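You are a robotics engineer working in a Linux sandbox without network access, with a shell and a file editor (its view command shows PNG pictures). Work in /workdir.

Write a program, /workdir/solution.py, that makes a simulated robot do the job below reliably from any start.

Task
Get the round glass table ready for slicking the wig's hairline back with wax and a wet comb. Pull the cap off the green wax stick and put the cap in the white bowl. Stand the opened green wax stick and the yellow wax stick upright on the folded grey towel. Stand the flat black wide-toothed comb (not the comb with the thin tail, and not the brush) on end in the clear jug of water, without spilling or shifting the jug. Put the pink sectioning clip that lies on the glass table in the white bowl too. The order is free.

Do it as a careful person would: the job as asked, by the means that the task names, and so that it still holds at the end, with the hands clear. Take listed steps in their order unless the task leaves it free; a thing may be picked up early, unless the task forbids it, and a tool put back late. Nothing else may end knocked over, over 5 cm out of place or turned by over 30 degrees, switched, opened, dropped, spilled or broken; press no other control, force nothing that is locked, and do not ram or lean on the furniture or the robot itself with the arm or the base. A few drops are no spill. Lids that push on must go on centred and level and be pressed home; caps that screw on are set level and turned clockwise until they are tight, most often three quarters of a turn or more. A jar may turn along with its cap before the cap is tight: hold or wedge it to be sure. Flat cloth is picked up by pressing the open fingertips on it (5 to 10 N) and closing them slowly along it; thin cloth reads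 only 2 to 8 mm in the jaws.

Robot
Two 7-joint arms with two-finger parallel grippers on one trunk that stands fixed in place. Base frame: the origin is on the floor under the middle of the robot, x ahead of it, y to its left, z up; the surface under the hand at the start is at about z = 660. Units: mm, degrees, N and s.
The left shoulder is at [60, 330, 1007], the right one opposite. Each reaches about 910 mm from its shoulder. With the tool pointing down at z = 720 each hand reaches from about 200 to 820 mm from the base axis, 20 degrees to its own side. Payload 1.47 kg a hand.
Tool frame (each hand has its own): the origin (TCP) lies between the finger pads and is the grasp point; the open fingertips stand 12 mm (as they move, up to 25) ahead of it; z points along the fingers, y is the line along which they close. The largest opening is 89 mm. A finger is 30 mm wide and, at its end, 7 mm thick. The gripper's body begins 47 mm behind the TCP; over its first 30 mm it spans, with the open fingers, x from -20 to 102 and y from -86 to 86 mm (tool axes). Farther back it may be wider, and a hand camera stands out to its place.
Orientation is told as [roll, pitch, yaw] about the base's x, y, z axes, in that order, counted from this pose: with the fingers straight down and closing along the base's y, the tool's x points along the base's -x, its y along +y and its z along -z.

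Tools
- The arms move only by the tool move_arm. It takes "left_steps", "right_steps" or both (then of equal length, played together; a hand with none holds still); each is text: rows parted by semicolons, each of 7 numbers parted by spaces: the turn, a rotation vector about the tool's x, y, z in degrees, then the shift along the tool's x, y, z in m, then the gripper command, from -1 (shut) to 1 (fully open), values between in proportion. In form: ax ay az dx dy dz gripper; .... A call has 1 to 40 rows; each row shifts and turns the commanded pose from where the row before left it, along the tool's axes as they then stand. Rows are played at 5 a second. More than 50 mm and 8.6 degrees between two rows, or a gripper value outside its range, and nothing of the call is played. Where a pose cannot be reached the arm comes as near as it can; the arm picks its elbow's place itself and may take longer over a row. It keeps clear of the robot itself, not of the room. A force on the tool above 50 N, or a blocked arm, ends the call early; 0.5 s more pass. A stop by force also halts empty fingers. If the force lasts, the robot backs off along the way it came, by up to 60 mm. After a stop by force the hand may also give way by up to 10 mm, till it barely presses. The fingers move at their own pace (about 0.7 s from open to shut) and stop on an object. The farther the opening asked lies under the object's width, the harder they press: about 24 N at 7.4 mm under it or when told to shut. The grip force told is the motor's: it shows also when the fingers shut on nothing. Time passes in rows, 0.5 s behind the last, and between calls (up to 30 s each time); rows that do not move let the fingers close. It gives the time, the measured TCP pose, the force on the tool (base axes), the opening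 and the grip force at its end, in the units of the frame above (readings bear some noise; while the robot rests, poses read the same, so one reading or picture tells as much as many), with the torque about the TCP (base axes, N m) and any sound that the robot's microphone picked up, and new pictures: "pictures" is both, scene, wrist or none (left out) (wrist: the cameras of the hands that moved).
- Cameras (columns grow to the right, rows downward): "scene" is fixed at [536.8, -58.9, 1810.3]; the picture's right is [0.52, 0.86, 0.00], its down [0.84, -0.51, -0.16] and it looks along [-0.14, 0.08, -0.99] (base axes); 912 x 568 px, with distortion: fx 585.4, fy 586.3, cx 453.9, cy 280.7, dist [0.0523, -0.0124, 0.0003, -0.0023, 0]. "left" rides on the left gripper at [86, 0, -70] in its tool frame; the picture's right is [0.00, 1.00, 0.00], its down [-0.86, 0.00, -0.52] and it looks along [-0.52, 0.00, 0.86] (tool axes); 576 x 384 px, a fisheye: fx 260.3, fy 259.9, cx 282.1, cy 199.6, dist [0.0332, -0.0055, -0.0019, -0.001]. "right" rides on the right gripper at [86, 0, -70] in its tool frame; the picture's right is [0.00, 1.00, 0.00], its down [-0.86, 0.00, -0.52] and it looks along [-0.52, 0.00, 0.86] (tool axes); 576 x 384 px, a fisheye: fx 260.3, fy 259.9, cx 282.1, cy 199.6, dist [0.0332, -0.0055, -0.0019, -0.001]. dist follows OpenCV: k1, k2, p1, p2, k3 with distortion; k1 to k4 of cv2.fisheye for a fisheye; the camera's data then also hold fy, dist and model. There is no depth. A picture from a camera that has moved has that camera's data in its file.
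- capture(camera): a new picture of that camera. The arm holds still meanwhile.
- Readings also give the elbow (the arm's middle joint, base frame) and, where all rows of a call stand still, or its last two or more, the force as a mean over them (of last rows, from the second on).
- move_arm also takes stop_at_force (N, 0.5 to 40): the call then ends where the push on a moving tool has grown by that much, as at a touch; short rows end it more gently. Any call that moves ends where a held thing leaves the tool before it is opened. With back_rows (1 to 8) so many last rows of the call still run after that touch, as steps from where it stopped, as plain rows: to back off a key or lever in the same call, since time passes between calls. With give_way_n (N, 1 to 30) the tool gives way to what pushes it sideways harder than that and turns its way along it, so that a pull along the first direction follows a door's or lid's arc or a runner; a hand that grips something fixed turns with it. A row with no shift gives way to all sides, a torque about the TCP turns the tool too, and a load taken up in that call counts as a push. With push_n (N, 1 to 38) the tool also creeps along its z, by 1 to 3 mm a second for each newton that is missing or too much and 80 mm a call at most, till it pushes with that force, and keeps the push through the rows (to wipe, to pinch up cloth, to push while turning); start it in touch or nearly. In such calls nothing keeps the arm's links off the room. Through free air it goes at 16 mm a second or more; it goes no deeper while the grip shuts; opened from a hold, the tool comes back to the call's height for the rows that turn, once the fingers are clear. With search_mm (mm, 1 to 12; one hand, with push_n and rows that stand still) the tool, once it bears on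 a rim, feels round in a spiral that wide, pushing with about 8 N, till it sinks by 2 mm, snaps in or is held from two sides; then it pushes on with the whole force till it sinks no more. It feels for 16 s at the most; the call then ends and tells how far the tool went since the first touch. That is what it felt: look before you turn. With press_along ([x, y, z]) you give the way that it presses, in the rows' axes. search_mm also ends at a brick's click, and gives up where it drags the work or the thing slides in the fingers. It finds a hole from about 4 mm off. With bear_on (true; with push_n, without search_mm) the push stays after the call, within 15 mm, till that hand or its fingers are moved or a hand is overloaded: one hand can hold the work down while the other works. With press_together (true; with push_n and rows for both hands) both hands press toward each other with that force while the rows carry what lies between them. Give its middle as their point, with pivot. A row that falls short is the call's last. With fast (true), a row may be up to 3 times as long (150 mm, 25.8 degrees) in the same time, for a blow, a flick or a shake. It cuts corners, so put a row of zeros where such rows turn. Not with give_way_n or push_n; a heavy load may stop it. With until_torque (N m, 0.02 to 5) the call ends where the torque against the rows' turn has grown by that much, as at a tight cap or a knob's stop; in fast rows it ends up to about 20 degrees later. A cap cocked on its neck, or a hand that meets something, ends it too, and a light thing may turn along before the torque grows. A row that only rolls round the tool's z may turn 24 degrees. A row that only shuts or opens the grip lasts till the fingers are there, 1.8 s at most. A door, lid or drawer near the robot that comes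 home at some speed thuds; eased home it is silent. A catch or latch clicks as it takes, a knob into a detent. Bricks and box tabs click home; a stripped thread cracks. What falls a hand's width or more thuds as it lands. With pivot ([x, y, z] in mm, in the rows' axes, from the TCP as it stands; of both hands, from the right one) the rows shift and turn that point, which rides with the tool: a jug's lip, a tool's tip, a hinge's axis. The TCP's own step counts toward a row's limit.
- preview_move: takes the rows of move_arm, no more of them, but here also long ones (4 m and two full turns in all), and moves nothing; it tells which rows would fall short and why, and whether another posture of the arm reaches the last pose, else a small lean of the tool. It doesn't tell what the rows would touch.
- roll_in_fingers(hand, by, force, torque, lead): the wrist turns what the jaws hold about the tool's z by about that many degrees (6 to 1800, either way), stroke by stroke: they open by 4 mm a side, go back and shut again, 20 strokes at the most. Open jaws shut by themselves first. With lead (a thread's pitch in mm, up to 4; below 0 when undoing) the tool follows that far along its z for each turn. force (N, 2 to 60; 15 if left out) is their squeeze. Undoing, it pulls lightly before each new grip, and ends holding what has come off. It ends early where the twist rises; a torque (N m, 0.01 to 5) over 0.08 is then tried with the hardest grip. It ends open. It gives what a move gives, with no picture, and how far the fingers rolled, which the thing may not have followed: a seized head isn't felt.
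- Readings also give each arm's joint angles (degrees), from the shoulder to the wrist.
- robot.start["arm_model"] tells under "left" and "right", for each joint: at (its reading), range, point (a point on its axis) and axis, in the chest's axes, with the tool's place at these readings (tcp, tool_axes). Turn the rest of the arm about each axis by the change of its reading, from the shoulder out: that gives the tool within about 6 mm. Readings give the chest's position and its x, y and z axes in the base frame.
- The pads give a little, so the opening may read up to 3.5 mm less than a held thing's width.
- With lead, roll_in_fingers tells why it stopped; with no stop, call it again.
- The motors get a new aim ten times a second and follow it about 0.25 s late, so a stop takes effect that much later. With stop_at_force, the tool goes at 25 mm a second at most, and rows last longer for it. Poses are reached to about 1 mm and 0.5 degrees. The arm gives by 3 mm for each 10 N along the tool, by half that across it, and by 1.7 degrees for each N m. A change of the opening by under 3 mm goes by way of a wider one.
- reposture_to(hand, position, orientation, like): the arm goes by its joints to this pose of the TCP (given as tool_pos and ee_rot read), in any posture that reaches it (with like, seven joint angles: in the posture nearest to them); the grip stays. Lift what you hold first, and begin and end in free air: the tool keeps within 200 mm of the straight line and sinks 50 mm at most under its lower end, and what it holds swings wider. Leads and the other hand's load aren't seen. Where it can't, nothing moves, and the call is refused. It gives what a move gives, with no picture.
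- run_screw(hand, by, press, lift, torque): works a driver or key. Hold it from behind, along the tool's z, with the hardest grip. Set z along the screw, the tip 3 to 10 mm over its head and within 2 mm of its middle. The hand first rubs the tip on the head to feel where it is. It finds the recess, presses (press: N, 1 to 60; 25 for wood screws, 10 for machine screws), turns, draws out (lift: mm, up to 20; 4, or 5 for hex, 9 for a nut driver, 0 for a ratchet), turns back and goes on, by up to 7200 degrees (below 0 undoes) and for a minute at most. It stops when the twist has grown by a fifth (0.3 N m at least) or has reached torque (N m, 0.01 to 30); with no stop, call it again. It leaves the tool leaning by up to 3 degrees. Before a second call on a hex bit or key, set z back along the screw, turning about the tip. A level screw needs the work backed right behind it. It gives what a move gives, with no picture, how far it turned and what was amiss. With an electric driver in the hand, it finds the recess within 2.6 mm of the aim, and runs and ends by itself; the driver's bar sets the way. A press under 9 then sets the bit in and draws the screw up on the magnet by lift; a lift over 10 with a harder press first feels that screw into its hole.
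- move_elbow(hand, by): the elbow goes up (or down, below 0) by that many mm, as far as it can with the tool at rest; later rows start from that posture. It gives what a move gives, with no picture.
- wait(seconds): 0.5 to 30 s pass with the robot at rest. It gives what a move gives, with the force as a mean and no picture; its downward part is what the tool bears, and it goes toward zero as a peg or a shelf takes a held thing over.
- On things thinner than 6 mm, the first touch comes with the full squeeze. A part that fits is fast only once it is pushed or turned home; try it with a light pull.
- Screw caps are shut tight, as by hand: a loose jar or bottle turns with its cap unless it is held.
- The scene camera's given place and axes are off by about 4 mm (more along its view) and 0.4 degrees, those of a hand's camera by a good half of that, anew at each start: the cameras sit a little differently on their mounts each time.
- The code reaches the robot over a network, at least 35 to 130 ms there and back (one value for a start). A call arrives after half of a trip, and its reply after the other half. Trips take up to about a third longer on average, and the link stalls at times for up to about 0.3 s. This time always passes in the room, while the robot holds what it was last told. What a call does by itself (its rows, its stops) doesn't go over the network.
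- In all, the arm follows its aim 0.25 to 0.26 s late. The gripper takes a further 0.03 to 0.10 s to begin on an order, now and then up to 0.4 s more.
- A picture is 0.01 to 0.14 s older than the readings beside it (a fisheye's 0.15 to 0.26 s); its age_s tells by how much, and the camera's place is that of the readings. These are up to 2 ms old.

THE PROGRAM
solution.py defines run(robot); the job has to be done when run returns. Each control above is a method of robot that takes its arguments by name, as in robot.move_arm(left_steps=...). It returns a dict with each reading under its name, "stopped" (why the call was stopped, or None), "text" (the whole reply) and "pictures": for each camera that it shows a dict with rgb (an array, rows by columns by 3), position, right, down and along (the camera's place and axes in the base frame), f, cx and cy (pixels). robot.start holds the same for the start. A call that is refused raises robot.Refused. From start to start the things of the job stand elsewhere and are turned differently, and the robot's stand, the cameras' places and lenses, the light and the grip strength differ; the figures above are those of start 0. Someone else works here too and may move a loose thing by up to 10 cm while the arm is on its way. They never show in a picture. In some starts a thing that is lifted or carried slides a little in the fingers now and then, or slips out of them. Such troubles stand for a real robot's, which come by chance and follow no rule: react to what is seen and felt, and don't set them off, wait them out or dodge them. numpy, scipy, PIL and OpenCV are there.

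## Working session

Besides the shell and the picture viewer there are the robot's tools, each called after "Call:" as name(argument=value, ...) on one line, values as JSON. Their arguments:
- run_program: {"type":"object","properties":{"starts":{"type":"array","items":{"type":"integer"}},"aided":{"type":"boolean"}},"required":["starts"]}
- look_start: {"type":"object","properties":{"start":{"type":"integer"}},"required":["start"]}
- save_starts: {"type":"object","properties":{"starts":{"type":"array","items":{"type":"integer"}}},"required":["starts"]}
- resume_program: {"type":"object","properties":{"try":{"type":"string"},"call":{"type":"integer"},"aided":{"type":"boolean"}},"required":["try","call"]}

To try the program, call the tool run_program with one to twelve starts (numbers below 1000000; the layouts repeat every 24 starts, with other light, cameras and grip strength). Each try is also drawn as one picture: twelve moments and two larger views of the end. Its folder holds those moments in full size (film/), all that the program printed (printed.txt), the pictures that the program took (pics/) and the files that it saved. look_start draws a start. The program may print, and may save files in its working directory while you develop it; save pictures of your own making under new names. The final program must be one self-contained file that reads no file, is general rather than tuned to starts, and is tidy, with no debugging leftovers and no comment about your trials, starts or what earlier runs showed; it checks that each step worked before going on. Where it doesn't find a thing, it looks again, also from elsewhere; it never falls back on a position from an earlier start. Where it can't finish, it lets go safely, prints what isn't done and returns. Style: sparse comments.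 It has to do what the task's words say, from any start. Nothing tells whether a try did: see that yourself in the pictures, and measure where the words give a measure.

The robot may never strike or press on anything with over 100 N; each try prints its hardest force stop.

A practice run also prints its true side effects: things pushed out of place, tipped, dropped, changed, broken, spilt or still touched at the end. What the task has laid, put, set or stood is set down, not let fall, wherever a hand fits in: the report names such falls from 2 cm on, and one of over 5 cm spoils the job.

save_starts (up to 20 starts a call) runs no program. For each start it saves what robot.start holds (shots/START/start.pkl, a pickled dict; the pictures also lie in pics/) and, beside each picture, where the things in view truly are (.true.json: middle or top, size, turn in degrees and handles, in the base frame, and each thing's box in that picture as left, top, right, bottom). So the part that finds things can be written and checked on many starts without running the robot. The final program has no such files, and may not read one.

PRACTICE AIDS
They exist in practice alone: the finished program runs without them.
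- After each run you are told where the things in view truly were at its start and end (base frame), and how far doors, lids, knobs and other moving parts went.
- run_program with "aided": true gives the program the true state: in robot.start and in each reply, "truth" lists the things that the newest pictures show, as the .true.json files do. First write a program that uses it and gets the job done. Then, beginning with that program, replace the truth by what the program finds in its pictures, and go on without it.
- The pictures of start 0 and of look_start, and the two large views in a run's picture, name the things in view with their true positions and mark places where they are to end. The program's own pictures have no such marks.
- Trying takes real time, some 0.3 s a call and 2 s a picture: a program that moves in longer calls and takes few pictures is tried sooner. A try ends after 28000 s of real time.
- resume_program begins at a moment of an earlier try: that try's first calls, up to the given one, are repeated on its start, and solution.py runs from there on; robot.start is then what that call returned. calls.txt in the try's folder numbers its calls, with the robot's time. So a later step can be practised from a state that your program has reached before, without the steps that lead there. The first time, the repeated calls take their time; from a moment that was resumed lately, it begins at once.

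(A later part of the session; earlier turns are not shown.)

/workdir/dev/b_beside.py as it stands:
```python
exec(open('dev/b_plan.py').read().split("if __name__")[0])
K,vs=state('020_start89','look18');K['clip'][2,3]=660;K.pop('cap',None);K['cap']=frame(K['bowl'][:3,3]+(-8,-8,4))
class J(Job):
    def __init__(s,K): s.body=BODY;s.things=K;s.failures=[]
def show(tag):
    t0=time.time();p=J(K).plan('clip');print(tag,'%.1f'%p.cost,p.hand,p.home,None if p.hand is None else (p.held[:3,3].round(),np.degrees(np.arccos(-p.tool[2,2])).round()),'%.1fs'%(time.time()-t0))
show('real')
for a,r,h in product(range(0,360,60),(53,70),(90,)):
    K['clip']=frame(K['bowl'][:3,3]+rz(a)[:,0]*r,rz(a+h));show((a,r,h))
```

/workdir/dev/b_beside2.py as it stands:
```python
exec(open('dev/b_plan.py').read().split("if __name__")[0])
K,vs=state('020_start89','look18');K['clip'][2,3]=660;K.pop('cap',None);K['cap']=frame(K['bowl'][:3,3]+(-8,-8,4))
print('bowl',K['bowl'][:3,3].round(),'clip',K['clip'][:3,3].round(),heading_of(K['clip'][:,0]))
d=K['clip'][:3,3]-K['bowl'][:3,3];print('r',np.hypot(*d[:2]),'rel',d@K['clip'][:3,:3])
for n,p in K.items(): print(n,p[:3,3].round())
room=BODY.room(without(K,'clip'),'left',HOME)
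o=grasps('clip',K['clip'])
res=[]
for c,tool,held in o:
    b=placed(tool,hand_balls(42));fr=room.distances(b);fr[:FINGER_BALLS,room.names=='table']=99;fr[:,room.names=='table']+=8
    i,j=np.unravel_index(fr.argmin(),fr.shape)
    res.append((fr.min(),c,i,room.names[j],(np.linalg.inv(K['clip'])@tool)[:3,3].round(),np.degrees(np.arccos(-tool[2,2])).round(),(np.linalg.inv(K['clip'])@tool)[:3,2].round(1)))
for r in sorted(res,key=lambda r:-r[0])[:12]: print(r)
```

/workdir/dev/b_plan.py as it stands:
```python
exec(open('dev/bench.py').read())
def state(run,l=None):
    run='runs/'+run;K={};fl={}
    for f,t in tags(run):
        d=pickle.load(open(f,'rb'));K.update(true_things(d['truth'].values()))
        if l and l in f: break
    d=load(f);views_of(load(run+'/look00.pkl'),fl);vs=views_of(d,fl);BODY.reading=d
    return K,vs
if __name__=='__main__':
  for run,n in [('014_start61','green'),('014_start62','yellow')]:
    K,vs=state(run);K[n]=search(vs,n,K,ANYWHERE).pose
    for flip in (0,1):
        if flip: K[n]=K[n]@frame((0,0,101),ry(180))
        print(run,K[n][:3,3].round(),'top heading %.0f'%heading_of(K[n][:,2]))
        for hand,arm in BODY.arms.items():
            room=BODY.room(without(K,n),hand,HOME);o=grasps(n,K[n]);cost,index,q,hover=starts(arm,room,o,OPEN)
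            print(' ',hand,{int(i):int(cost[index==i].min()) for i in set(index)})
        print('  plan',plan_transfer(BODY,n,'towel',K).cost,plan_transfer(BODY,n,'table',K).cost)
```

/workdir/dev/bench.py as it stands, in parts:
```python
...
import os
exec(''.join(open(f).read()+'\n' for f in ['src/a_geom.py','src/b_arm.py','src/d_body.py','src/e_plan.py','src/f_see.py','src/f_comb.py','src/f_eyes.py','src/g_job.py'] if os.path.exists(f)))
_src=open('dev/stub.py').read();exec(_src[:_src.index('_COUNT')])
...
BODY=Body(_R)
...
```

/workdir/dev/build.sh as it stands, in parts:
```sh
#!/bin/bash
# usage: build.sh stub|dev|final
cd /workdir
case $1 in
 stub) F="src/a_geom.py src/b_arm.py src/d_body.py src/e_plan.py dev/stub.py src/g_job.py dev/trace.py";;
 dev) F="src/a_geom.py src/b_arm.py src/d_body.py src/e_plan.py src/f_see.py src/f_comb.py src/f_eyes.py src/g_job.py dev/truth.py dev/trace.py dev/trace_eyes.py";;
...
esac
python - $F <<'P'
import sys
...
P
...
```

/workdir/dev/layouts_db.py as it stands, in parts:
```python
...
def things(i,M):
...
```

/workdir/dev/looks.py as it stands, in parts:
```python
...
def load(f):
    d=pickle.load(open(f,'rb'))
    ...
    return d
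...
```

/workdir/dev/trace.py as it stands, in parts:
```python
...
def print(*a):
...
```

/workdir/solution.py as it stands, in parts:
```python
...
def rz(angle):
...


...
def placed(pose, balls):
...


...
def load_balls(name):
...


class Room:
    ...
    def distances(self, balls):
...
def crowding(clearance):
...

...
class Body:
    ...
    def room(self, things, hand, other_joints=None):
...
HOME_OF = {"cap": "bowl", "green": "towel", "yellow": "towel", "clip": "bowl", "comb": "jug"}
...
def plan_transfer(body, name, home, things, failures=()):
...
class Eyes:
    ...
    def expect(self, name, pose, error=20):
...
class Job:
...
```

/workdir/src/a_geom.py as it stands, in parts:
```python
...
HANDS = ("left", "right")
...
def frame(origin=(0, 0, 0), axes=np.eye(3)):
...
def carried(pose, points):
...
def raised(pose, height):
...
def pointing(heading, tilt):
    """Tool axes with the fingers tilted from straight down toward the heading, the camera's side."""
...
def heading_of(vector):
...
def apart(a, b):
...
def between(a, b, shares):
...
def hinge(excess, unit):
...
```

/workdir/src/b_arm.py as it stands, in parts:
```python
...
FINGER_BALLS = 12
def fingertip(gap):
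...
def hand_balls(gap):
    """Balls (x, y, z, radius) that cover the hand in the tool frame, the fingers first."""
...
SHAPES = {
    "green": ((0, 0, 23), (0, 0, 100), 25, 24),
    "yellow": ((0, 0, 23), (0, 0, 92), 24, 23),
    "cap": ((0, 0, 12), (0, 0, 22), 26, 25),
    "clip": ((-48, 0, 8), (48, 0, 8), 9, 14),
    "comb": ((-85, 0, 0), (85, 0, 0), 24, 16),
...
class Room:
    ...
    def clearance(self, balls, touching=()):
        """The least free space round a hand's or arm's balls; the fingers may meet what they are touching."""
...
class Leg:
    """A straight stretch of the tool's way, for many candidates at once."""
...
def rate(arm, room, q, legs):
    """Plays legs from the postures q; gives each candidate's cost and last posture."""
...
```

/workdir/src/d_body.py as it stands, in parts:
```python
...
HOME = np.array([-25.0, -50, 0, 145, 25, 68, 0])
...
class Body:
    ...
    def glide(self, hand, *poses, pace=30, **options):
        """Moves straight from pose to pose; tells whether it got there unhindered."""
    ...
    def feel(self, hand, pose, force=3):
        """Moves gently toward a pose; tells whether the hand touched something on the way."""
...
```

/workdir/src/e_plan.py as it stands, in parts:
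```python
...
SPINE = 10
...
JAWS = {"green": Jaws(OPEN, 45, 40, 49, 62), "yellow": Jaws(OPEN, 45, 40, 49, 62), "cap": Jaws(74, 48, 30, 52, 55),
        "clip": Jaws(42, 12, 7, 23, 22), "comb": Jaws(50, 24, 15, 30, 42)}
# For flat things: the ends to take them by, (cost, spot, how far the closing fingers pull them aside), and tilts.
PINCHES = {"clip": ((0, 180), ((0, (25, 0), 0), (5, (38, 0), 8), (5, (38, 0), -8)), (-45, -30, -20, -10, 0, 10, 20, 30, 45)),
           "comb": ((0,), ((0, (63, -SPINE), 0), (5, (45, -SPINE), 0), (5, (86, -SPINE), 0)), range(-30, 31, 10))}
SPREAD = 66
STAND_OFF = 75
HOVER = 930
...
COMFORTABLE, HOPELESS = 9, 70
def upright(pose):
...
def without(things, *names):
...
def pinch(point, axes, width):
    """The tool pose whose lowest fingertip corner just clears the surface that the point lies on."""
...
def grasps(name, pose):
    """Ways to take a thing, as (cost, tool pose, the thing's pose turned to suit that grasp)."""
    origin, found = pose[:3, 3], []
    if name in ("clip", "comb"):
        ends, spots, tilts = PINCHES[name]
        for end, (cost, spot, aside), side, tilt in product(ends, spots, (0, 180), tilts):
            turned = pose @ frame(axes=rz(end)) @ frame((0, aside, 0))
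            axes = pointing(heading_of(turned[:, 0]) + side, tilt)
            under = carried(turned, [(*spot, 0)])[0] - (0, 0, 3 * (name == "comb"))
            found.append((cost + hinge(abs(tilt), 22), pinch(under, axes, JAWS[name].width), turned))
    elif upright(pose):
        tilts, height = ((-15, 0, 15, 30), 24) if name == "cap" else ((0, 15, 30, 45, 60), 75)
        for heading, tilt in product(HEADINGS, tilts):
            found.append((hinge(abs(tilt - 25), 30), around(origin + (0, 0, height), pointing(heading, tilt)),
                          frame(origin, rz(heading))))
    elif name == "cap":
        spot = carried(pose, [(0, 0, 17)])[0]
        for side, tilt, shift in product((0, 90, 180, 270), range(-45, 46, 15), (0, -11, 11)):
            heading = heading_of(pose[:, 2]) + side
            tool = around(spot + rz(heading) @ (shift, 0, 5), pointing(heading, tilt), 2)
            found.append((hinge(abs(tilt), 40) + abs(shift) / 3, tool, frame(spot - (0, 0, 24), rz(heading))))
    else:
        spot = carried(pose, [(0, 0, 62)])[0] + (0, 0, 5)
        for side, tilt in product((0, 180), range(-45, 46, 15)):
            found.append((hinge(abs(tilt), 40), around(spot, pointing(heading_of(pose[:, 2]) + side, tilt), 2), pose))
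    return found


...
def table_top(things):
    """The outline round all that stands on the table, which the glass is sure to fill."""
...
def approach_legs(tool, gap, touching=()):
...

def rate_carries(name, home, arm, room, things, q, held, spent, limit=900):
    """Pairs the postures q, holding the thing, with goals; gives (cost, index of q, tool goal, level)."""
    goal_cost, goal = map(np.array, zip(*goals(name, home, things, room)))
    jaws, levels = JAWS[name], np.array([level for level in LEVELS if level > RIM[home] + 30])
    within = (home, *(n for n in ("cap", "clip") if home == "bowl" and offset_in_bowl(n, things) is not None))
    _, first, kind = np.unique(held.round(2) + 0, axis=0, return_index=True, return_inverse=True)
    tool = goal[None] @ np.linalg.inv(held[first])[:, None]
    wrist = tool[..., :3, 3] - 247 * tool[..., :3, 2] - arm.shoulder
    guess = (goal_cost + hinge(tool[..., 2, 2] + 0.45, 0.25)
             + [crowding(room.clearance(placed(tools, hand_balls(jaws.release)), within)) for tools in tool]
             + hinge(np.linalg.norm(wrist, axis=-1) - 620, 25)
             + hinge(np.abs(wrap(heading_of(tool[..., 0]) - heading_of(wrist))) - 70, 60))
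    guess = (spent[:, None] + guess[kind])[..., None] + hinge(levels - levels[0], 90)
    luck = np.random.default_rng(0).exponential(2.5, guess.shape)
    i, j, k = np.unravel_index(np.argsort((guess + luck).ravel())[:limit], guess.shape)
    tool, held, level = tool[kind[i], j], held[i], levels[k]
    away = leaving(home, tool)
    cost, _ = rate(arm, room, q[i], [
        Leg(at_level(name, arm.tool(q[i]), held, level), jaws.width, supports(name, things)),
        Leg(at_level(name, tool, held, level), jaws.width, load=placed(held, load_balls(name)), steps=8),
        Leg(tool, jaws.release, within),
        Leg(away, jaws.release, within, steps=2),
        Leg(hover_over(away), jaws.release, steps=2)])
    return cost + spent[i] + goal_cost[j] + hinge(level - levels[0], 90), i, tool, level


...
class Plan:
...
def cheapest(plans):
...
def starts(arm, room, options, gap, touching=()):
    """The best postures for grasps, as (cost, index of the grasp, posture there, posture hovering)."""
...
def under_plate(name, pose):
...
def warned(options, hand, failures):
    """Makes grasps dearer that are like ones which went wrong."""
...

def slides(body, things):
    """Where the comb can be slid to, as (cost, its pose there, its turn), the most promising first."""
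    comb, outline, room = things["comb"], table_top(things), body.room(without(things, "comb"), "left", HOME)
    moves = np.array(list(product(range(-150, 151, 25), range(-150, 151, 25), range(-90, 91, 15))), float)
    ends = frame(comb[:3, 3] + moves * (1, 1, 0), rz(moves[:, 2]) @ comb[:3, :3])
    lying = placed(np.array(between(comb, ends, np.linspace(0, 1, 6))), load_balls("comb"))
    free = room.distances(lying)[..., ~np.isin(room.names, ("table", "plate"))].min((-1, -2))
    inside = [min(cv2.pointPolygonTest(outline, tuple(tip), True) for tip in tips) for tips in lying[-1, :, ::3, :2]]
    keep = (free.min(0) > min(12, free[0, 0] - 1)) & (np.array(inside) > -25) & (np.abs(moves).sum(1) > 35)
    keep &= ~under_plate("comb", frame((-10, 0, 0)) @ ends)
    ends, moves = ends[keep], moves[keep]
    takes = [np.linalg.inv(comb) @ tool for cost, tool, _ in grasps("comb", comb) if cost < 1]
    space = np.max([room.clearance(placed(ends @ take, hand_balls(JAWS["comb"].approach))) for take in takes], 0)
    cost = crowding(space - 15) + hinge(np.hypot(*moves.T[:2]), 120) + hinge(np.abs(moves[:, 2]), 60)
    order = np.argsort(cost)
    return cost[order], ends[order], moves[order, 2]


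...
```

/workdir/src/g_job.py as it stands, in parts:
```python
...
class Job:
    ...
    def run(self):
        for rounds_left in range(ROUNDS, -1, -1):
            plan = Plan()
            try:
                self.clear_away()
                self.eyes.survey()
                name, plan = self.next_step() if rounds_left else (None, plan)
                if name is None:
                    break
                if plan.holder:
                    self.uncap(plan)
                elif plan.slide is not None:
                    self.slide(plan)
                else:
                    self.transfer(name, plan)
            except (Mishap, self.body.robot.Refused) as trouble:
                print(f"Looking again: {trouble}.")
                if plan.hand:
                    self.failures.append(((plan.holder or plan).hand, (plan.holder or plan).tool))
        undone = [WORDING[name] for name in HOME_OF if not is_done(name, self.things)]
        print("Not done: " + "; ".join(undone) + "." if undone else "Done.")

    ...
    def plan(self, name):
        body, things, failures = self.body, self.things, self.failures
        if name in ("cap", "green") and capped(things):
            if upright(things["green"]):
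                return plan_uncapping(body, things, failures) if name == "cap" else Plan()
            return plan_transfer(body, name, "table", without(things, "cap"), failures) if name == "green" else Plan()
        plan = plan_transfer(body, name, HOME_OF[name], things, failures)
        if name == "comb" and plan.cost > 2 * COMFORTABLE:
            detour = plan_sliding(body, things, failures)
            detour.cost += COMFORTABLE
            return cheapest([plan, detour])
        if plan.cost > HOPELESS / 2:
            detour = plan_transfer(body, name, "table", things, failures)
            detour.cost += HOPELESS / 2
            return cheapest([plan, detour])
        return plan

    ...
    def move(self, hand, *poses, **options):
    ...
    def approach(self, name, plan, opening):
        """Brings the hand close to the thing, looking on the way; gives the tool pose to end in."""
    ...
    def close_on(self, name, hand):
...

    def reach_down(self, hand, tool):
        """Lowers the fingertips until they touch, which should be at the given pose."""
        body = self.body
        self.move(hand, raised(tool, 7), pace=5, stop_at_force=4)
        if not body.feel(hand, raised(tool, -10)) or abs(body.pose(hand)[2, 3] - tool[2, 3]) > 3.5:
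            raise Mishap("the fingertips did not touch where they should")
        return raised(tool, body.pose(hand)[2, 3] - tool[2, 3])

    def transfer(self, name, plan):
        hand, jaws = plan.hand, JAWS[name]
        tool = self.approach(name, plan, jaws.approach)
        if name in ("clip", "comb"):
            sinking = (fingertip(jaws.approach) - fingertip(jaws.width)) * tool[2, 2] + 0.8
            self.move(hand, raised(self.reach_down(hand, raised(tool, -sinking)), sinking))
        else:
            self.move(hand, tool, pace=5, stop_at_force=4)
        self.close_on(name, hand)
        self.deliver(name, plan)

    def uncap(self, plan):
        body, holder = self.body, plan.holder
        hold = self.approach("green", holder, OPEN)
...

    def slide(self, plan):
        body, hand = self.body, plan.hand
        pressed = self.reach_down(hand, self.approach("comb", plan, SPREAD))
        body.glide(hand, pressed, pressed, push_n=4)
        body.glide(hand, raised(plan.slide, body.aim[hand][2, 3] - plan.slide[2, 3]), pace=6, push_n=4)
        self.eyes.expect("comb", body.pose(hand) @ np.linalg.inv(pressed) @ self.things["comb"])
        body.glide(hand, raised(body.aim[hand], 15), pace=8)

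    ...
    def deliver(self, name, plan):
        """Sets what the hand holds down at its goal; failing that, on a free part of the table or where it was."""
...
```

```bash
cd /workdir && python - <<'E'
s=open('src/e_plan.py').read()
s=s.replace('''((0, (25, 0), 0), (5, (38, 0), 8), (5, (38, 0), -8)), (-45, -30, -20, -10, 0, 10, 20, 30, 45)),''','''((0, (25, 0), 0), (6, (43, 0), 10), (6, (43, 0), -10)), (-45, -30, -20, -10, 0, 10, 20, 30, 45)),''')
s=s.replace('''def rate_carries(''','''def out_from_bowl(name, things):
    """The shift that draws a thing out from under the bowl's rim; zero if it lies clear of it."""
    offsets = (carried(things[name], np.linspace(*SHAPES[name][:2], 9)) - things["bowl"][:3, 3]) * (1, 1, 0)
    nearest = min(offsets, key=np.linalg.norm)
    return nearest * max((SHAPES["bowl"][2] + SHAPES[name][2] + 5) / np.linalg.norm(nearest) - 1, 0)


def rate_carries(''')
open('src/e_plan.py','w').write(s)
s=open('src/g_job.py').read()
s=s.replace('''        self.close_on(name, hand)
        self.deliver(name, plan)
''','''        self.close_on(name, hand)
        if (shift := out_from_bowl(name, self.things)).any():
            self.body.glide(hand, raised(frame(shift) @ self.body.aim[hand], 3), pace=5)
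        self.deliver(name, plan)
''')
open('src/g_job.py','w').write(s)
E
export OMP_NUM_THREADS=1; python dev/b_beside2.py | tail -12 | head -4; python dev/b_beside.py; grep -n "" runs/020_start89/calls.txt | awk -F'[ :]+' '1' | grep -E " 21[0-9]\.| 22[0-2]\." | cut -c1-140
```

```text
(np.float32(1.0734739), np.float64(10.183884297520661), np.int64(6), np.str_('bowl'), array([ 57., -10.,  29.]), np.float64(45.0), array([-0.7,  0. , -0.7]))
(np.float32(0.7164917), np.float64(10.183884297520661), np.int64(18), np.str_('table'), array([ 57., -10.,  29.]), np.float64(45.0), array([-0.7, -0. , -0.7]))
(np.float32(-2.3231754), np.float64(7.859504132231405), np.int64(8), np.str_('bowl'), array([ 53., -10.,  30.]), np.float64(30.0), array([-0.5, -0. , -0.9]))
(np.float32(-2.3231754), np.float64(7.859504132231405), np.int64(9), np.str_('bowl'), array([ 53., -10.,  30.]), np.float64(30.0), array([-0.5,  0. , -0.9]))
real 48.7 right bowl (array([20.,  0., 61.]), np.float64(45.0)) 7.6s
(0, 53, 90) inf None None None 2.2s
(0, 70, 90) 27.5 left bowl (array([20.,  0., 61.]), np.float64(45.0)) 4.1s
(60, 53, 90) inf None None None 2.7s
(60, 70, 90) 27.4 right bowl (array([20.,  0., 61.]), np.float64(45.0)) 3.2s
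(120, 53, 90) inf None None None 3.0s
(120, 70, 90) 27.4 left bowl (array([20.,  0., 61.]), np.float64(45.0)) 3.5s
(180, 53, 90) inf None None None 2.8s
(180, 70, 90) 27.8 right bowl (array([20.,  0., 61.]), np.float64(45.0)) 4.5s
(240, 53, 90) inf None None None 2.9s
(240, 70, 90) 27.4 right bowl (array([20.,  0., 61.]), np.float64(45.0)) 4.1s
(300, 53, 90) inf None None None 2.7s
(300, 70, 90) 27.5 left bowl (array([20.,  0., 61.]), np.float64(45.0)) 2.9s
131:131 213.0 s move_arm
132:132 215.7 s move_arm
133:133 217.9 s reposture_to
134:134 219.6 s move_arm
135:135 219.7 s capture
136:136 220.1 s capture
137:137 220.2 s capture
```

```bash
cd /workdir && dev/build.sh dev
```

```text
1720 solution.py
```

Call:
resume_program(try="020_start89", call=134, aided=true)

```text
start 89: the program ran to its end; ended at 434 s after 133 calls; force stops 0; side effects: none; picture: runs/022_start89/film.png
truly, at the start (base frame, mm): green hair wax stick middle [537.0, -113.0, 718.0], turned 45.0 degrees; tint bowl middle [427.0, -55.0, 689.0], turned -152.0 degrees; folded hand towel middle [745.0, 175.0, 687.0], turned 48.0 degrees; yellow hair wax stick middle [636.0, -322.0, 718.0], turned 23.0 degrees; wide-tooth comb middle [488.0, 251.0, 663.0], turned 136.0 degrees; water jug middle [860.0, 16.0, 717.0], turned -78.0 degrees; sectioning clip middle [551.0, 12.0, 665.0], turned 132.0 degrees; wax stick cap middle [537.0, -113.0, 766.0], turned 45.0 degrees; yellow stick wax middle [636.0, -322.0, 760.0], slid to 8.0 (shut 0.0, open 8.0); green wax stick twist base middle [537.0, -113.0, 666.0], turned to -0.0 degrees (shut 0.0, open 540.0)
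truly, at the end (base frame, mm): green hair wax stick middle [783.0, 226.0, 774.0], turned 43.0 degrees; tint bowl middle [428.0, -55.0, 689.0], turned -151.0 degrees; folded hand towel middle [745.0, 175.0, 687.0], turned 48.0 degrees; yellow hair wax stick middle [715.0, 141.0, 774.0], turned -4.0 degrees; wide-tooth comb middle [884.0, 35.0, 756.0], turned -157.0 degrees; water jug middle [860.0, 16.0, 717.0], turned -78.0 degrees; sectioning clip middle [438.0, -79.0, 700.0], turned 58.0 degrees
truly, parts that move: yellow stick wax slides from 0 (shut) to 8 (open) mm: 8 at the start, 8 to 8 on the way, 8 at the end; green wax stick twist base turns from 0 (shut) to 540 (open) degrees: -0 at the start, -0 to 0.1 on the way, 0.1 at the end; yellow wax stick twist base turns from 0 (shut) to 540 (open) degrees: 540 at the start, 540 to 540 on the way, 540 at the end; pink clip jaw turns from 0 (shut) to 28 (open) degrees: -0 at the start, -0 to -0 on the way, -0 at the end; foam mousse pump slides from 0 (shut) to 13 (open) mm: -0 at the start, -0 to -0 on the way, -0 at the end
Looking again: the clip slipped out of the fingers.
Done.
```

```bash
cd /workdir && grep -v -E "^      (towel|bottle|jug|yellow|green)" runs/022_start89/log.txt | cut -c1-170 | sed -n 1,100p
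```

```text
   look00 survey t220 cpu1 shift [0. 0. 0.]
      bowl: ANY bowl q0.71 s0.93 v1.1 e7.1 -> at [425. -54. 660.] ERR 2
      clip: ANY clip q0.56 s0.97 v0.3 e6.4 -> at [557.  10. 660.] ERR 5
      bowl: bowl q0.79 s0.95 v1.6 e6.8 -> at [428. -55. 660.] ERR 1
      cap: ANY cap q0.86 s0.94 v1.9 e6.4 -> at [639.  21. 684.]
      clip: clip q0.64 s0.95 v0.7 e6.7 -> at [557.  12. 660.] ERR 4
      comb: ANY comb q0.69 s1.00 v2.2 e4.7 -> at [488. 248. 663.] ERR 3
t220 STEP cap right cost 4.6 bowl
   look01 right cap - t243 cpu15 shift [ 8. -1.  0.]
      cap: cap q0.93 s0.94 v0.9 e3.6 -> at [637.  19. 684.] ERR 26
   look02 right cap - t245 cpu15 shift [ 8. -1.  0.]
      cap: cap q0.92 s0.94 v0.9 e3.1 -> at [636.  19. 684.] ERR 25
   look03 right cap - t247 cpu16 shift [ 8. -1.  0.]
      cap: cap q0.91 s0.93 v0.9 e3.0 -> at [636.  20. 684.] ERR 24
   look04 right bowl cap t261 cpu17 shift [ 8. -1.  0.]
      bowl: bowl q0.86 s0.94 v1.8 e4.6 -> at [426. -56. 660.] ERR 1
   t269 r [422. -54. 698.] gap 34.3 touch 
   look05 survey t282 cpu17 shift [ 8. -1.  0.]
      bowl: bowl q0.71 s0.71 v0.9 e8.4 -> kept ERR 2
      cap: cap q0.82 s0.90 v1.6 e7.5 -> at [415. -51. 670.]
      clip: clip q0.66 s0.95 v0.8 e6.7 -> at [557.  12. 660.] ERR 4
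      comb: comb q0.70 s1.00 v2.3 e4.7 -> at [489. 248. 663.] ERR 3
t282 STEP clip left cost 1.7 bowl
   look06 left clip - t296 cpu23 shift [ 8. -1.  0.]
      clip: clip q0.86 s0.93 v0.8 e3.9 -> at [552.  16. 660.] ERR 3
   look07 left clip - t299 cpu23 shift [ 8. -1.  0.]
      clip: clip q0.84 s0.96 v0.7 e3.3 -> at [553.  15. 660.] ERR 2
   look08 left clip - t301 cpu23 shift [ 8. -1.  0.]
      clip: clip q0.85 s0.97 v0.8 e3.2 -> at [553.  15. 660.] ERR 2
   t306 l [570.  -9. 686.] gap 42.2 touch 
   t314 l [523. -23. 808.] gap 0.1 stopped in row 9 (left hand): the held thing left the tool; the commanded pose is now the measured one 
Looking again: the clip slipped out of the fingers.
   look09 survey t323 cpu24 shift [ 8. -1.  0.]
      bowl: bowl q0.72 s0.71 v0.9 e8.4 -> kept ERR 2
      cap: cap q0.82 s0.90 v1.6 e7.5 -> at [415. -51. 670.]
      clip: ANY clip q0.69 s0.95 v1.1 e7.2 -> at [559. -36. 660.] ERR 3
      comb: comb q0.69 s1.00 v2.2 e4.8 -> kept ERR 3
t323 STEP clip left cost 1.5 bowl
   look10 left clip - t338 cpu30 shift [ 8. -1.  0.]
      clip: clip q0.82 s0.95 v0.7 e4.0 -> at [557. -39. 660.] ERR 5
   look11 left clip - t340 cpu30 shift [ 8. -1.  0.]
      clip: clip q0.81 s0.94 v0.7 e3.6 -> at [555. -36. 660.] ERR 2
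   look12 left clip - t343 cpu31 shift [ 8. -1.  0.]
      clip: clip q0.78 s0.97 v0.6 e3.5 -> at [555. -36. 660.] ERR 2
   t348 l [573. -55. 684.] gap 42.1 touch 
   look13 left bowl clip t358 cpu31 shift [ 8. -1.  0.]
      bowl: bowl q0.65 s0.33 v0.2 e17.6 -> kept ERR 2
   t365 l [434. -89. 736.] gap 15.0 touch 
   look14 survey t377 cpu32 shift [ 8. -1.  0.]
      bowl: bowl q0.68 s0.53 v0.6 e9.8 -> kept ERR 2
      cap: cap q0.80 s0.89 v1.4 e7.6 -> kept
      clip: clip q0.85 s0.86 v1.7 e7.1 -> at [433. -87. 701.] ERR 10
      comb: comb q0.70 s1.00 v2.3 e4.7 -> kept ERR 3
t377 STEP comb left cost 6.8 jug
   look15 left comb - t386 cpu35 shift [ 8. -1.  0.]
      comb: comb q0.66 s1.00 v1.1 e3.9 -> at [487. 249. 663.] ERR 2
   look16 left comb - t389 cpu35 shift [ 8. -1.  0.]
      comb: comb q0.74 s1.00 v1.3 e3.4 -> at [485. 250. 663.] ERR 3
   look17 left comb - t391 cpu35 shift [ 8. -1.  0.]
      comb: comb q0.74 s1.00 v1.3 e3.4 -> kept ERR 3
   t396 l [538. 214. 683.] gap 49.5 touch 
   look18 left jug comb t410 cpu36 shift [ 8. -1.  0.]
   t421 l [873.  40. 832.] gap 24.8 touch 
   look19 survey t433 cpu37 shift [ 8. -1.  0.]
      bowl: bowl q0.67 s0.53 v0.6 e10.1 -> kept ERR 2
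      cap: cap q0.79 s0.90 v1.4 e7.6 -> kept
      clip: clip q0.84 s0.86 v1.7 e7.1 -> at [433. -87. 701.] ERR 10
      new in jug 0.86
Done.
```

View /workdir/runs/022_start89/film.png

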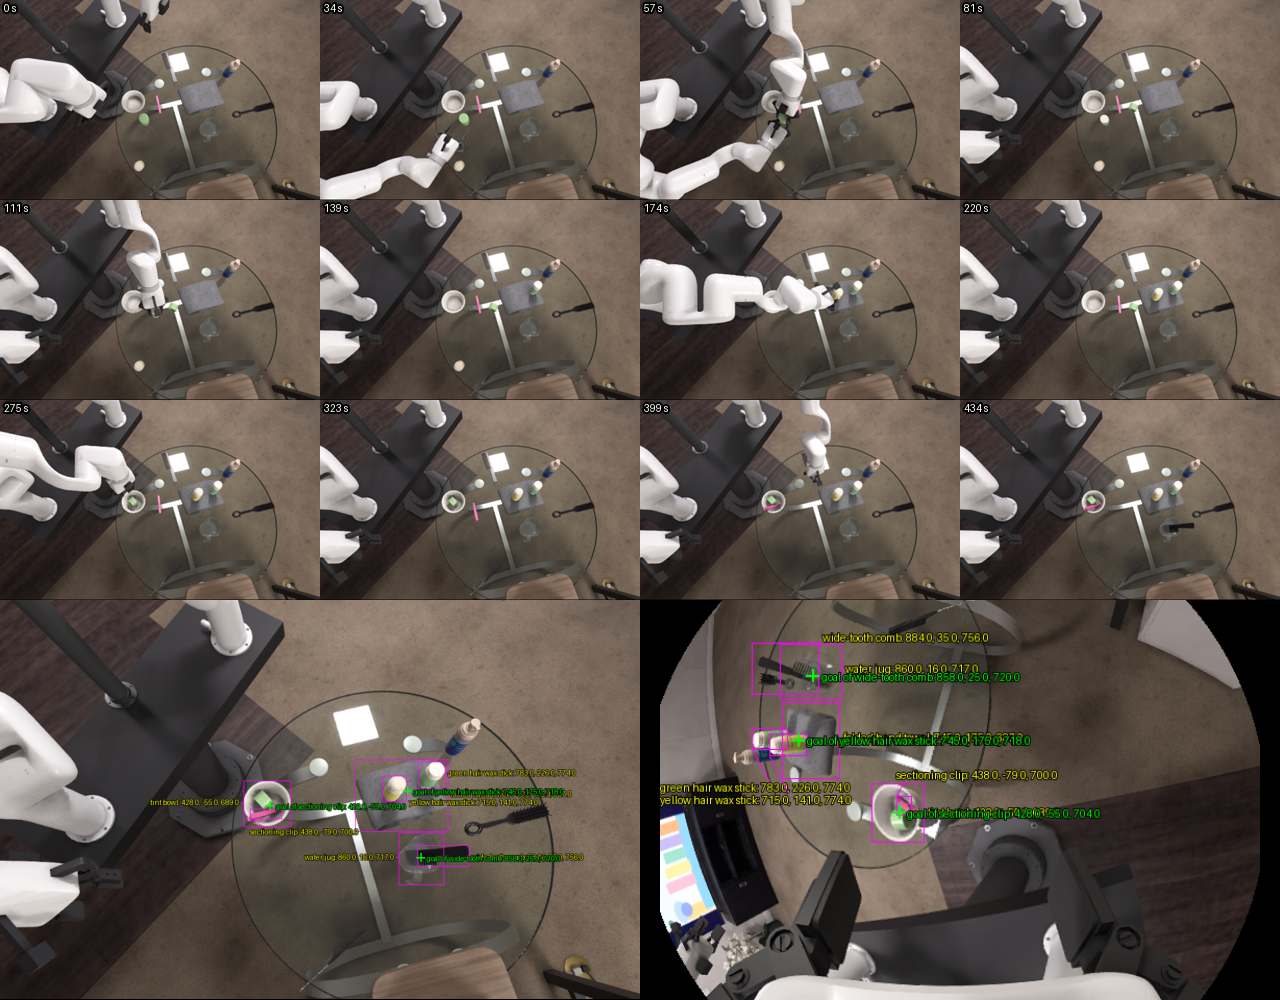

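```bash
cd /workdir && cat > dev/stage.py <<'E'
# ---------------------------------------------------------------- DEV: put the clip beside the bowl first
def _stage():
    g=globals();S={'on':True};goals0,grasps0,plan0,let0=goals,grasps,Job.plan,Job.let_go
    for n in ('cap','green','yellow','comb'): HOME_OF.pop(n)
    def goals2(name,home,things,room):
        if not S['on']: return goals0(name,home,things,room)
        out=[]
        for a,s in product(range(0,360,15),(90,-90)):
            p=frame(things['bowl'][:3,3]+rz(a)[:,0]*105,rz(a+s));out.append((crowding(room.distances(placed(p,load_balls(name)))[:,1:].min()),p))
        return out
    def grasps2(name,pose):
        o=grasps0(name,pose)
        return [x for x in o if x[0]>9.5 and (np.linalg.inv(x[2])@x[1])[0,2]<-.6] if S['on'] else o
    def plan2(s,name): return plan_transfer(s.body,name,'table',s.things) if S['on'] else plan0(s,name)
    def let2(s,name,hand,home):
        if S['on']:
            S['on']=False;b=s.body;d=(s.things['bowl'][:3,3]-s.things['clip'][:3,3])*(1,1,0);r=__R__[int(abs(b.robot.start['left_tool_pos'][0])*10)%len(__R__)]
            b.glide(hand,raised(frame(d*(1-r/np.linalg.norm(d)))@b.aim[hand],1),pace=5);print('STAGED',r);s.eyes.expect('clip',None)
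        let0(s,name,hand,home)
    g['goals'],g['grasps'],Job.plan,Job.let_go=goals2,grasps2,plan2,let2
_stage()
E
dev/build.sh dev; sed "s/__R__/(54,58,64)/g" dev/stage.py >> solution.py
```

```text
1720 solution.py
```

Call:
run_program(starts=[1,2,3], aided=true)

```text
start 1: the program ran to its end; ended at 69 s after 41 calls; force stops 0; side effects: none; picture: runs/023_start1/film.png
truly, at the start (base frame, mm): green hair wax stick middle [361.0, -361.0, 718.0], turned 45.0 degrees; tint bowl middle [242.0, -242.0, 689.0], turned 141.0 degrees; folded hand towel middle [561.0, -118.0, 687.0], turned 129.0 degrees; yellow hair wax stick middle [459.0, -569.0, 718.0], turned 23.0 degrees; wide-tooth comb middle [234.0, -52.0, 663.0], turned -145.0 degrees; water jug middle [674.0, -367.0, 717.0], turned 140.0 degrees; sectioning clip middle [333.0, -503.0, 665.0], turned 38.0 degrees; yellow stick wax middle [459.0, -569.0, 760.0], slid to 8.0 (shut 0.0, open 8.0); wax stick cap middle [361.0, -361.0, 766.0], turned 45.0 degrees; pink clip jaw middle [333.0, -503.0, 672.0], turned to -0.0 degrees (shut 0.0, open 28.0); yellow wax stick twist base middle [459.0, -569.0, 666.0], turned to 540.0 degrees (shut 0.0, open 540.0); green wax stick twist base middle [361.0, -361.0, 666.0], turned to -0.0 degrees (shut 0.0, open 540.0); foam mousse pump middle [637.0, 140.0, 821.0], slid to -0.0 (shut 0.0, open 13.0); tail comb middle [608.0, -559.0, 662.0], turned 70.0 degrees
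truly, at the end (base frame, mm): green hair wax stick middle [361.0, -361.0, 718.0], turned 45.0 degrees; tint bowl middle [238.0, -248.0, 689.0], turned 141.0 degrees; folded hand towel middle [561.0, -118.0, 687.0], turned 129.0 degrees; yellow hair wax stick middle [459.0, -569.0, 718.0], turned 23.0 degrees; wide-tooth comb middle [234.0, -52.0, 663.0], turned -145.0 degrees; water jug middle [674.0, -367.0, 717.0], turned 140.0 degrees; sectioning clip middle [268.0, -201.0, 665.0], turned 156.0 degrees; wax stick cap middle [361.0, -361.0, 766.0], turned 45.0 degrees; yellow stick wax middle [459.0, -569.0, 760.0], slid to 8.0 (shut 0.0, open 8.0); foam mousse pump middle [637.0, 140.0, 821.0], slid to -0.0 (shut 0.0, open 13.0)
truly, parts that move: yellow stick wax slides from 0 (shut) to 8 (open) mm: 8 at the start, 8 to 8 on the way, 8 at the end; pink clip jaw turns from 0 (shut) to 28 (open) degrees: -0 at the start, -0 to -0 on the way, -0 at the end; yellow wax stick twist base turns from 0 (shut) to 540 (open) degrees: 540 at the start, 540 to 540 on the way, 540 at the end; green wax stick twist base turns from 0 (shut) to 540 (open) degrees: -0 at the start, -0 to -0 on the way, -0 at the end; foam mousse pump slides from 0 (shut) to 13 (open) mm: -0 at the start, -0 to -0 on the way, -0 at the end
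STAGED 54
Not done: the clip is not in the bowl.

start 2: the program ran to its end; ended at 10 s after 8 calls; force stops 0; side effects: none; picture: runs/023_start2/film.png
truly, at the start (base frame, mm): green hair wax stick middle [560.0, -100.0, 718.0], turned 90.0 degrees; tint bowl middle [401.0, -121.0, 689.0], turned 44.0 degrees; folded hand towel middle [503.0, 175.0, 687.0], turned 171.0 degrees; yellow hair wax stick middle [777.0, -177.0, 718.0], turned 68.0 degrees; wide-tooth comb middle [232.0, 64.0, 663.0], turned -72.0 degrees; water jug middle [734.0, 64.0, 717.0], turned 36.0 degrees; sectioning clip middle [660.0, -212.0, 665.0], turned -26.0 degrees; wax stick cap middle [560.0, -100.0, 766.0], turned 90.0 degrees; foam mousse pump middle [401.0, 450.0, 821.0], slid to -0.0 (shut 0.0, open 13.0); green wax stick twist base middle [560.0, -100.0, 666.0], turned to -0.0 degrees (shut 0.0, open 540.0); pink clip jaw middle [659.0, -211.0, 672.0], turned to -0.0 degrees (shut 0.0, open 28.0)
truly, at the end (base frame, mm): green hair wax stick middle [560.0, -100.0, 718.0], turned 90.0 degrees; tint bowl middle [401.0, -121.0, 689.0], turned 44.0 degrees; folded hand towel middle [503.0, 175.0, 687.0], turned 171.0 degrees; yellow hair wax stick middle [777.0, -177.0, 718.0], turned 68.0 degrees; wide-tooth comb middle [232.0, 64.0, 663.0], turned -72.0 degrees; water jug middle [734.0, 64.0, 717.0], turned 36.0 degrees; sectioning clip middle [660.0, -212.0, 665.0], turned -26.0 degrees; foam mousse pump middle [401.0, 450.0, 821.0], slid to -0.0 (shut 0.0, open 13.0); foam mousse bottle middle [400.0, 450.0, 733.0], turned 90.0 degrees
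truly, parts that move: foam mousse pump slides from 0 (shut) to 13 (open) mm: -0 at the start, -0 to -0 on the way, -0 at the end; green wax stick twist base turns from 0 (shut) to 540 (open) degrees: -0 at the start, -0 to -0 on the way, -0 at the end; pink clip jaw turns from 0 (shut) to 28 (open) degrees: -0 at the start, -0 to -0 on the way, -0 at the end
Not done: the clip is not in the bowl.

start 3: the program ran to its end; ended at 10 s after 8 calls; force stops 0; side effects: none; picture: runs/023_start3/film.png
truly, at the start (base frame, mm): green hair wax stick middle [510.0, -100.0, 718.0], turned 90.0 degrees; tint bowl middle [390.0, -154.0, 689.0], turned -12.0 degrees; folded hand towel middle [428.0, 162.0, 687.0], turned -96.0 degrees; yellow hair wax stick middle [727.0, -177.0, 718.0], turned 68.0 degrees; wide-tooth comb middle [278.0, 299.0, 663.0], turned -92.0 degrees; water jug middle [625.0, 31.0, 717.0], turned 21.0 degrees; sectioning clip middle [606.0, -109.0, 665.0], turned -17.0 degrees; wax stick cap middle [510.0, -100.0, 766.0], turned 90.0 degrees; green wax stick twist base middle [510.0, -100.0, 666.0], turned to -0.0 degrees (shut 0.0, open 540.0); foam mousse pump middle [351.0, 450.0, 821.0], slid to -0.0 (shut 0.0, open 13.0); pink clip jaw middle [605.0, -109.0, 672.0], turned to -0.0 degrees (shut 0.0, open 28.0); yellow stick wax middle [727.0, -177.0, 760.0], slid to 8.0 (shut 0.0, open 8.0); foam mousse bottle middle [350.0, 450.0, 733.0], turned 90.0 degrees; yellow wax stick twist base middle [727.0, -177.0, 666.0], turned to 540.0 degrees (shut 0.0, open 540.0)
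truly, at the end (base frame, mm): green hair wax stick middle [510.0, -100.0, 718.0], turned 90.0 degrees; tint bowl middle [390.0, -154.0, 689.0], turned -12.0 degrees; folded hand towel middle [428.0, 162.0, 687.0], turned -96.0 degrees; yellow hair wax stick middle [727.0, -177.0, 718.0], turned 68.0 degrees; wide-tooth comb middle [278.0, 299.0, 663.0], turned -92.0 degrees; water jug middle [625.0, 31.0, 717.0], turned 21.0 degrees; sectioning clip middle [606.0, -109.0, 665.0], turned -17.0 degrees; foam mousse pump middle [351.0, 450.0, 821.0], slid to -0.0 (shut 0.0, open 13.0); foam mousse bottle middle [350.0, 450.0, 733.0], turned 90.0 degrees; wax stick cap middle [510.0, -100.0, 766.0], turned 90.0 degrees
truly, parts that move: green wax stick twist base turns from 0 (shut) to 540 (open) degrees: -0 at the start, -0 to -0 on the way, -0 at the end; foam mousse pump slides from 0 (shut) to 13 (open) mm: -0 at the start, -0 to -0 on the way, -0 at the end; pink clip jaw turns from 0 (shut) to 28 (open) degrees: -0 at the start, -0 to -0 on the way, -0 at the end; yellow stick wax slides from 0 (shut) to 8 (open) mm: 8 at the start, 8 to 8 on the way, 8 at the end; yellow wax stick twist base turns from 0 (shut) to 540 (open) degrees: 540 at the start, 540 to 540 on the way, 540 at the end
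Not done: the clip is not in the bowl.
```

```bash
cd /workdir && cp -r src out/src_before_slide && python - <<'E'
s=open('src/e_plan.py').read()
a=s.index('# For flat things');b=s.index('STAND_OFF = 75')
s=s[:a]+'''# Flat things are pinched at a spot in their own frame, or pressed with the fingertips and slid.
FLAT = ("clip", "comb")
PINCHES = {"clip": ((25, 0, 0), (-25, 0, 0), (38, 0, 0), (-38, 0, 0)),
           "comb": ((63, -SPINE, -3), (45, -SPINE, -3), (86, -SPINE, -3))}
Press = namedtuple("Press", "spread spots sides slack")
PRESSES = {"clip": Press(0, [(along, 0, 15) for along in (-44, 0, 44)], range(0, 180, 45), 9),
           "comb": Press(66, [(along, -SPINE, 3) for along in (-55, -25, 0, 25, 55)], (90,), 3.5)}
'''+s[b:]
a=s.index('    if name in ("clip", "comb"):\n        ends');b=s.index('    elif upright(pose):')
s=s[:a]+'''    if name in FLAT:
        for spot, side, tilt in product(PINCHES[name], (0, 180), range(-30, 31, 10)):
            turned = pose @ frame(axes=rz(180 * (spot[0] < 0)))
            tool = pinch(carried(pose, [spot])[0], pointing(heading_of(pose[:, 0]) + side, tilt), JAWS[name].width)
            found.append((5 * (abs(spot[0]) != PINCHES[name][0][0]) + hinge(abs(tilt), 22), tool, turned))
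'''+s[b:]
a=s.index('def slides(')
s=s[:a]+'''def slides(body, name, things):
    """Where a flat thing can be slid to, as (cost, its pose there, its turn), the most promising first."""
    pose, outline, room = things[name], table_top(things), body.room(without(things, name), "left", HOME)
    moves = np.array(list(product(range(-150, 151, 25), range(-150, 151, 25), range(-90, 91, 15))), float)
    ends = frame(pose[:3, 3] + moves * (1, 1, 0), rz(moves[:, 2]) @ pose[:3, :3])
    lying = placed(np.array(between(pose, ends, np.linspace(0, 1, 6))), load_balls(name))
    free = room.distances(lying)[..., ~np.isin(room.names, ("table", "plate"))].min((-1, -2))
    inside = [min(cv2.pointPolygonTest(outline, tuple(tip), True) for tip in tips) for tips in lying[-1, :, ::3, :2]]
    keep = (free.min(0) > min(12, free[0, 0] - 1)) & (np.array(inside) > -25) & (np.abs(moves).sum(1) > 35)
    keep &= ~under_plate(name, frame((-10, 0, 0)) @ ends)
    ends, moves = ends[keep], moves[keep]
    takes = [np.linalg.inv(pose) @ tool for cost, tool, _ in grasps(name, pose) if cost < 1]
    space = np.max([room.clearance(placed(ends @ take, hand_balls(JAWS[name].approach))) for take in takes], 0)
    cost = crowding(space - 15) + hinge(np.hypot(*moves.T[:2]), 120) + hinge(np.abs(moves[:, 2]), 60)
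    order = np.argsort(cost)
    return cost[order], ends[order], moves[order, 2]


def plan_sliding(body, name, things, failures):
    """Presses a flat thing with the fingertips and slides it to where a hand can take it."""
    pose, spread, presses, tried, plans = things[name], PRESSES[name].spread, [], [], []
    for spot, side, back, tilt in product(PRESSES[name].spots, PRESSES[name].sides, (0, 180), (-35, -22, -10, 10, 22, 35)):
        axes = pointing(heading_of(pose[:, 0]) + side + back, tilt)
        corner = axes @ (-14 * np.sign(tilt), 0, fingertip(spread))
        presses.append((hinge(abs(tilt), 30) + hinge(abs(spot[0]), 45), frame(carried(pose, [spot])[0] - corner, axes), None))
    rooms = {hand: body.room(without(things, name), hand, HOME) for hand in HANDS}
    begun = {hand: starts(body.arms[hand], rooms[hand], list(warned(presses, hand, failures)), spread) for hand in HANDS}
    for promise, end, angle in zip(*slides(body, name, things)):
        if len(tried) == 5 or promise > cheapest(plans).cost - COMFORTABLE:
            break
        if any(abs(angle - other) < 40 and apart(end, place)[0] < 90 for other, place in tried):
            continue
        tried.append((angle, end))
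        later = plan_transfer(body, name, HOME_OF[name], {**things, name: end}).cost
        for hand, (cost, index, q, hover) in begun.items():
            if len(cost):
                tools = np.array([presses[i][1] for i in index])
                slid = end @ np.linalg.inv(pose) @ tools
                legs = [Leg(slid, spread, steps=5), *approach_legs(slid, spread)[1:]]
                total = rate(body.arms[hand], rooms[hand], q, legs)[0] + cost + later
                k = total.argmin()
                plans.append(Plan(total[k], hand, tools[k], hover[k], slide=slid[k]))
    return cheapest(plans)
'''
open('src/e_plan.py','w').write(s)
s=open('src/g_job.py').read()
s=s.replace('self.slide(plan)','self.slide(name, plan)')
s=s.replace('''if name == "comb" and plan.cost > 2 * COMFORTABLE:
            detour = plan_sliding(body, things, failures)''','''if name in FLAT and plan.cost > 2 * COMFORTABLE:
            detour = plan_sliding(body, name, things, failures)''')
s=s.replace('''    def reach_down(self, hand, tool):
        """Lowers the fingertips until they touch, which should be at the given pose."""
        body = self.body
        self.move(hand, raised(tool, 7), pace=5, stop_at_force=4)
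        if not body.feel(hand, raised(tool, -10)) or abs(body.pose(hand)[2, 3] - tool[2, 3]) > 3.5:''','''    def reach_down(self, hand, tool, slack=3.5):
        """Lowers the fingertips until they touch, which should be at the given pose."""
        body = self.body
        self.move(hand, raised(tool, slack + 3.5), pace=5, stop_at_force=4)
        if not body.feel(hand, raised(tool, -slack - 6.5)) or abs(body.pose(hand)[2, 3] - tool[2, 3]) > slack:''')
s=s.replace('if name in ("clip", "comb"):\n            sinking','if name in FLAT:\n            sinking')
s=s.replace('''    def slide(self, plan):
        body, hand = self.body, plan.hand
        pressed = self.reach_down(hand, self.approach("comb", plan, SPREAD))''','''    def slide(self, name, plan):
        body, hand, press = self.body, plan.hand, PRESSES[name]
        pressed = self.reach_down(hand, self.approach(name, plan, press.spread), press.slack)''')
s=s.replace('''self.eyes.expect("comb", body.pose(hand) @ np.linalg.inv(pressed) @ self.things["comb"])''','''self.eyes.expect(name, body.pose(hand) @ np.linalg.inv(pressed) @ self.things[name])''')
open('src/g_job.py','w').write(s)
E
grep -n "SPREAD\|\"clip\", \"comb\"" src/*.py; export OMP_NUM_THREADS=1; sed -i "s/print(tag,'%.1f'%p.cost,p.hand,p.home,None if p.hand is None else (p.held\[:3,3\].round(),/print(tag,'%.1f'%p.cost,p.hand,p.home,None if p.hand is None else (p.slide is not None and ((p.slide-p.tool)[:2,3].round(),(np.linalg.inv(K['clip'])@p.tool)[:3,3].round()),/" dev/b_beside.py; python dev/b_beside.py
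```

```text
src/e_plan.py:15:FLAT = ("clip", "comb")
src/f_eyes.py:3:THINGS = ("towel", "bowl", "jug", "bottle", "yellow", "green", "cap", "clip", "comb")
src/f_eyes.py:21:    axis = 0 if name in ("clip", "comb", "towel") else 2
real 67.3 left None ((array([39., 97.]), array([51., -7., 41.])), np.float64(10.0)) 19.9s
(0, 53, 90) inf None None None 19.1s
(0, 70, 90) 34.2 left None ((array([163.,  22.]), array([51., -7., 41.])), np.float64(10.0)) 18.9s
(60, 53, 90) inf None None None 17.9s
(60, 70, 90) 34.5 left None ((array([75., 39.]), array([-51.,  -7.,  41.])), np.float64(10.0)) 20.5s
(120, 53, 90) inf None None None 20.8s
(120, 70, 90) 34.1 left None ((array([ -9., 134.]), array([-51.,  -7.,  41.])), np.float64(10.0)) 22.6s
(180, 53, 90) inf None None None 7.6s
(180, 70, 90) 35.2 right None ((array([  0., 100.]), array([-51.,  -7.,  41.])), np.float64(10.0)) 10.6s
(240, 53, 90) inf None None None 4.4s
(240, 70, 90) 56.0 right None ((array([85., 13.]), array([51., -7., 41.])), np.float64(10.0)) 6.0s
(300, 53, 90) inf None None None 18.8s
(300, 70, 90) 34.6 right None ((array([150.,  75.]), array([51., -7., 41.])), np.float64(10.0)) 19.6s
```

```bash
cd /workdir && cat > dev/b_beside3.py <<'E'
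exec(open('dev/b_plan.py').read().split("if __name__")[0])
K,vs=state('020_start89','look18');K['cap']=frame(K['bowl'][:3,3]+(-8,-8,4))
for r in (53,58):
  K['clip']=pose=frame(K['bowl'][:3,3]+(r,0,0),rz(90))
  room=BODY.room(without(K,'clip'),'left',HOME);res=[]
  for al,side,tilt in product((44,50),range(0,360,30),(-60,-50,-35,-22,-10,10,22,35,50,60)):
    axes=pointing(90+side,tilt);tool=frame(carried(pose,[(al,0,15)])[0]-axes@(-14*np.sign(tilt),0,fingertip(0)),axes)
    b=placed(tool,hand_balls(0));fr=room.distances(b);fr[:FINGER_BALLS,room.names=='table']=99;fr[:,room.names=='table']+=8
    i,j=np.unravel_index(fr.argmin(),fr.shape);res.append((round(float(fr.min())),al,side,tilt,int(i),str(room.names[j])))
  for al in (44,50): print(r,sorted([x for x in res if x[1]==al],reverse=True)[:10])
E
python dev/b_beside3.py
```

```text
53 [(-5, 44, 180, 60, 6, 'bowl'), (-5, 44, 150, 60, 6, 'bowl'), (-5, 44, 90, 60, 2, 'bowl'), (-5, 44, 60, 60, 10, 'bowl'), (-7, 44, 300, 10, 9, 'bowl'), (-7, 44, 180, 50, 6, 'bowl'), (-7, 44, 120, -10, 8, 'bowl'), (-7, 44, 0, -50, 0, 'bowl'), (-8, 44, 330, -50, 0, 'bowl'), (-8, 44, 300, -50, 4, 'bowl')]
53 [(-1, 50, 180, 60, 6, 'bowl'), (-1, 50, 150, 60, 6, 'bowl'), (-1, 50, 90, 60, 2, 'bowl'), (-3, 50, 270, -50, 4, 'bowl'), (-3, 50, 180, 50, 6, 'bowl'), (-3, 50, 90, 50, 2, 'bowl'), (-3, 50, 0, -50, 0, 'bowl'), (-4, 50, 330, 10, 8, 'bowl'), (-4, 50, 330, -50, 0, 'bowl'), (-4, 50, 300, 10, 9, 'bowl')]
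58 [(-1, 44, 180, 60, 6, 'bowl'), (-1, 44, 150, 60, 6, 'bowl'), (-1, 44, 90, 60, 2, 'bowl'), (-1, 44, 60, 60, 10, 'bowl'), (-3, 44, 300, 10, 9, 'bowl'), (-3, 44, 180, 50, 6, 'bowl'), (-3, 44, 120, -10, 8, 'bowl'), (-3, 44, 0, -50, 0, 'bowl'), (-4, 44, 330, -50, 0, 'bowl'), (-4, 44, 300, -50, 4, 'bowl')]
58 [(3, 50, 180, 60, 6, 'bowl'), (3, 50, 150, 60, 6, 'bowl'), (3, 50, 90, 60, 2, 'bowl'), (1, 50, 180, 50, 6, 'bowl'), (1, 50, 0, -50, 0, 'bowl'), (0, 50, 330, -50, 0, 'bowl'), (0, 50, 300, 10, 9, 'bowl'), (0, 50, 300, -50, 4, 'bowl'), (0, 50, 270, -50, 4, 'bowl'), (0, 50, 150, 50, 6, 'bowl')]
```

```bash
cd /workdir && python - <<'E'
import pickle,cv2,numpy as np
ims=[]
for r,l in (('022_start89','08'),('022_start89','12'),('023_start1','03')):
    d=pickle.load(open(f'runs/{r}/look{l}.pkl','rb'))
    for c,p in d['pictures'].items():
        im=cv2.imdecode(p['rgb'],1)[...,::-1];ims.append(cv2.resize(im[110:330,180:390],None,fx=2.2,fy=2.2,interpolation=cv2.INTER_CUBIC))
cv2.imwrite('out/m.png',np.hstack(ims))
E
```

```text
(no output)
```

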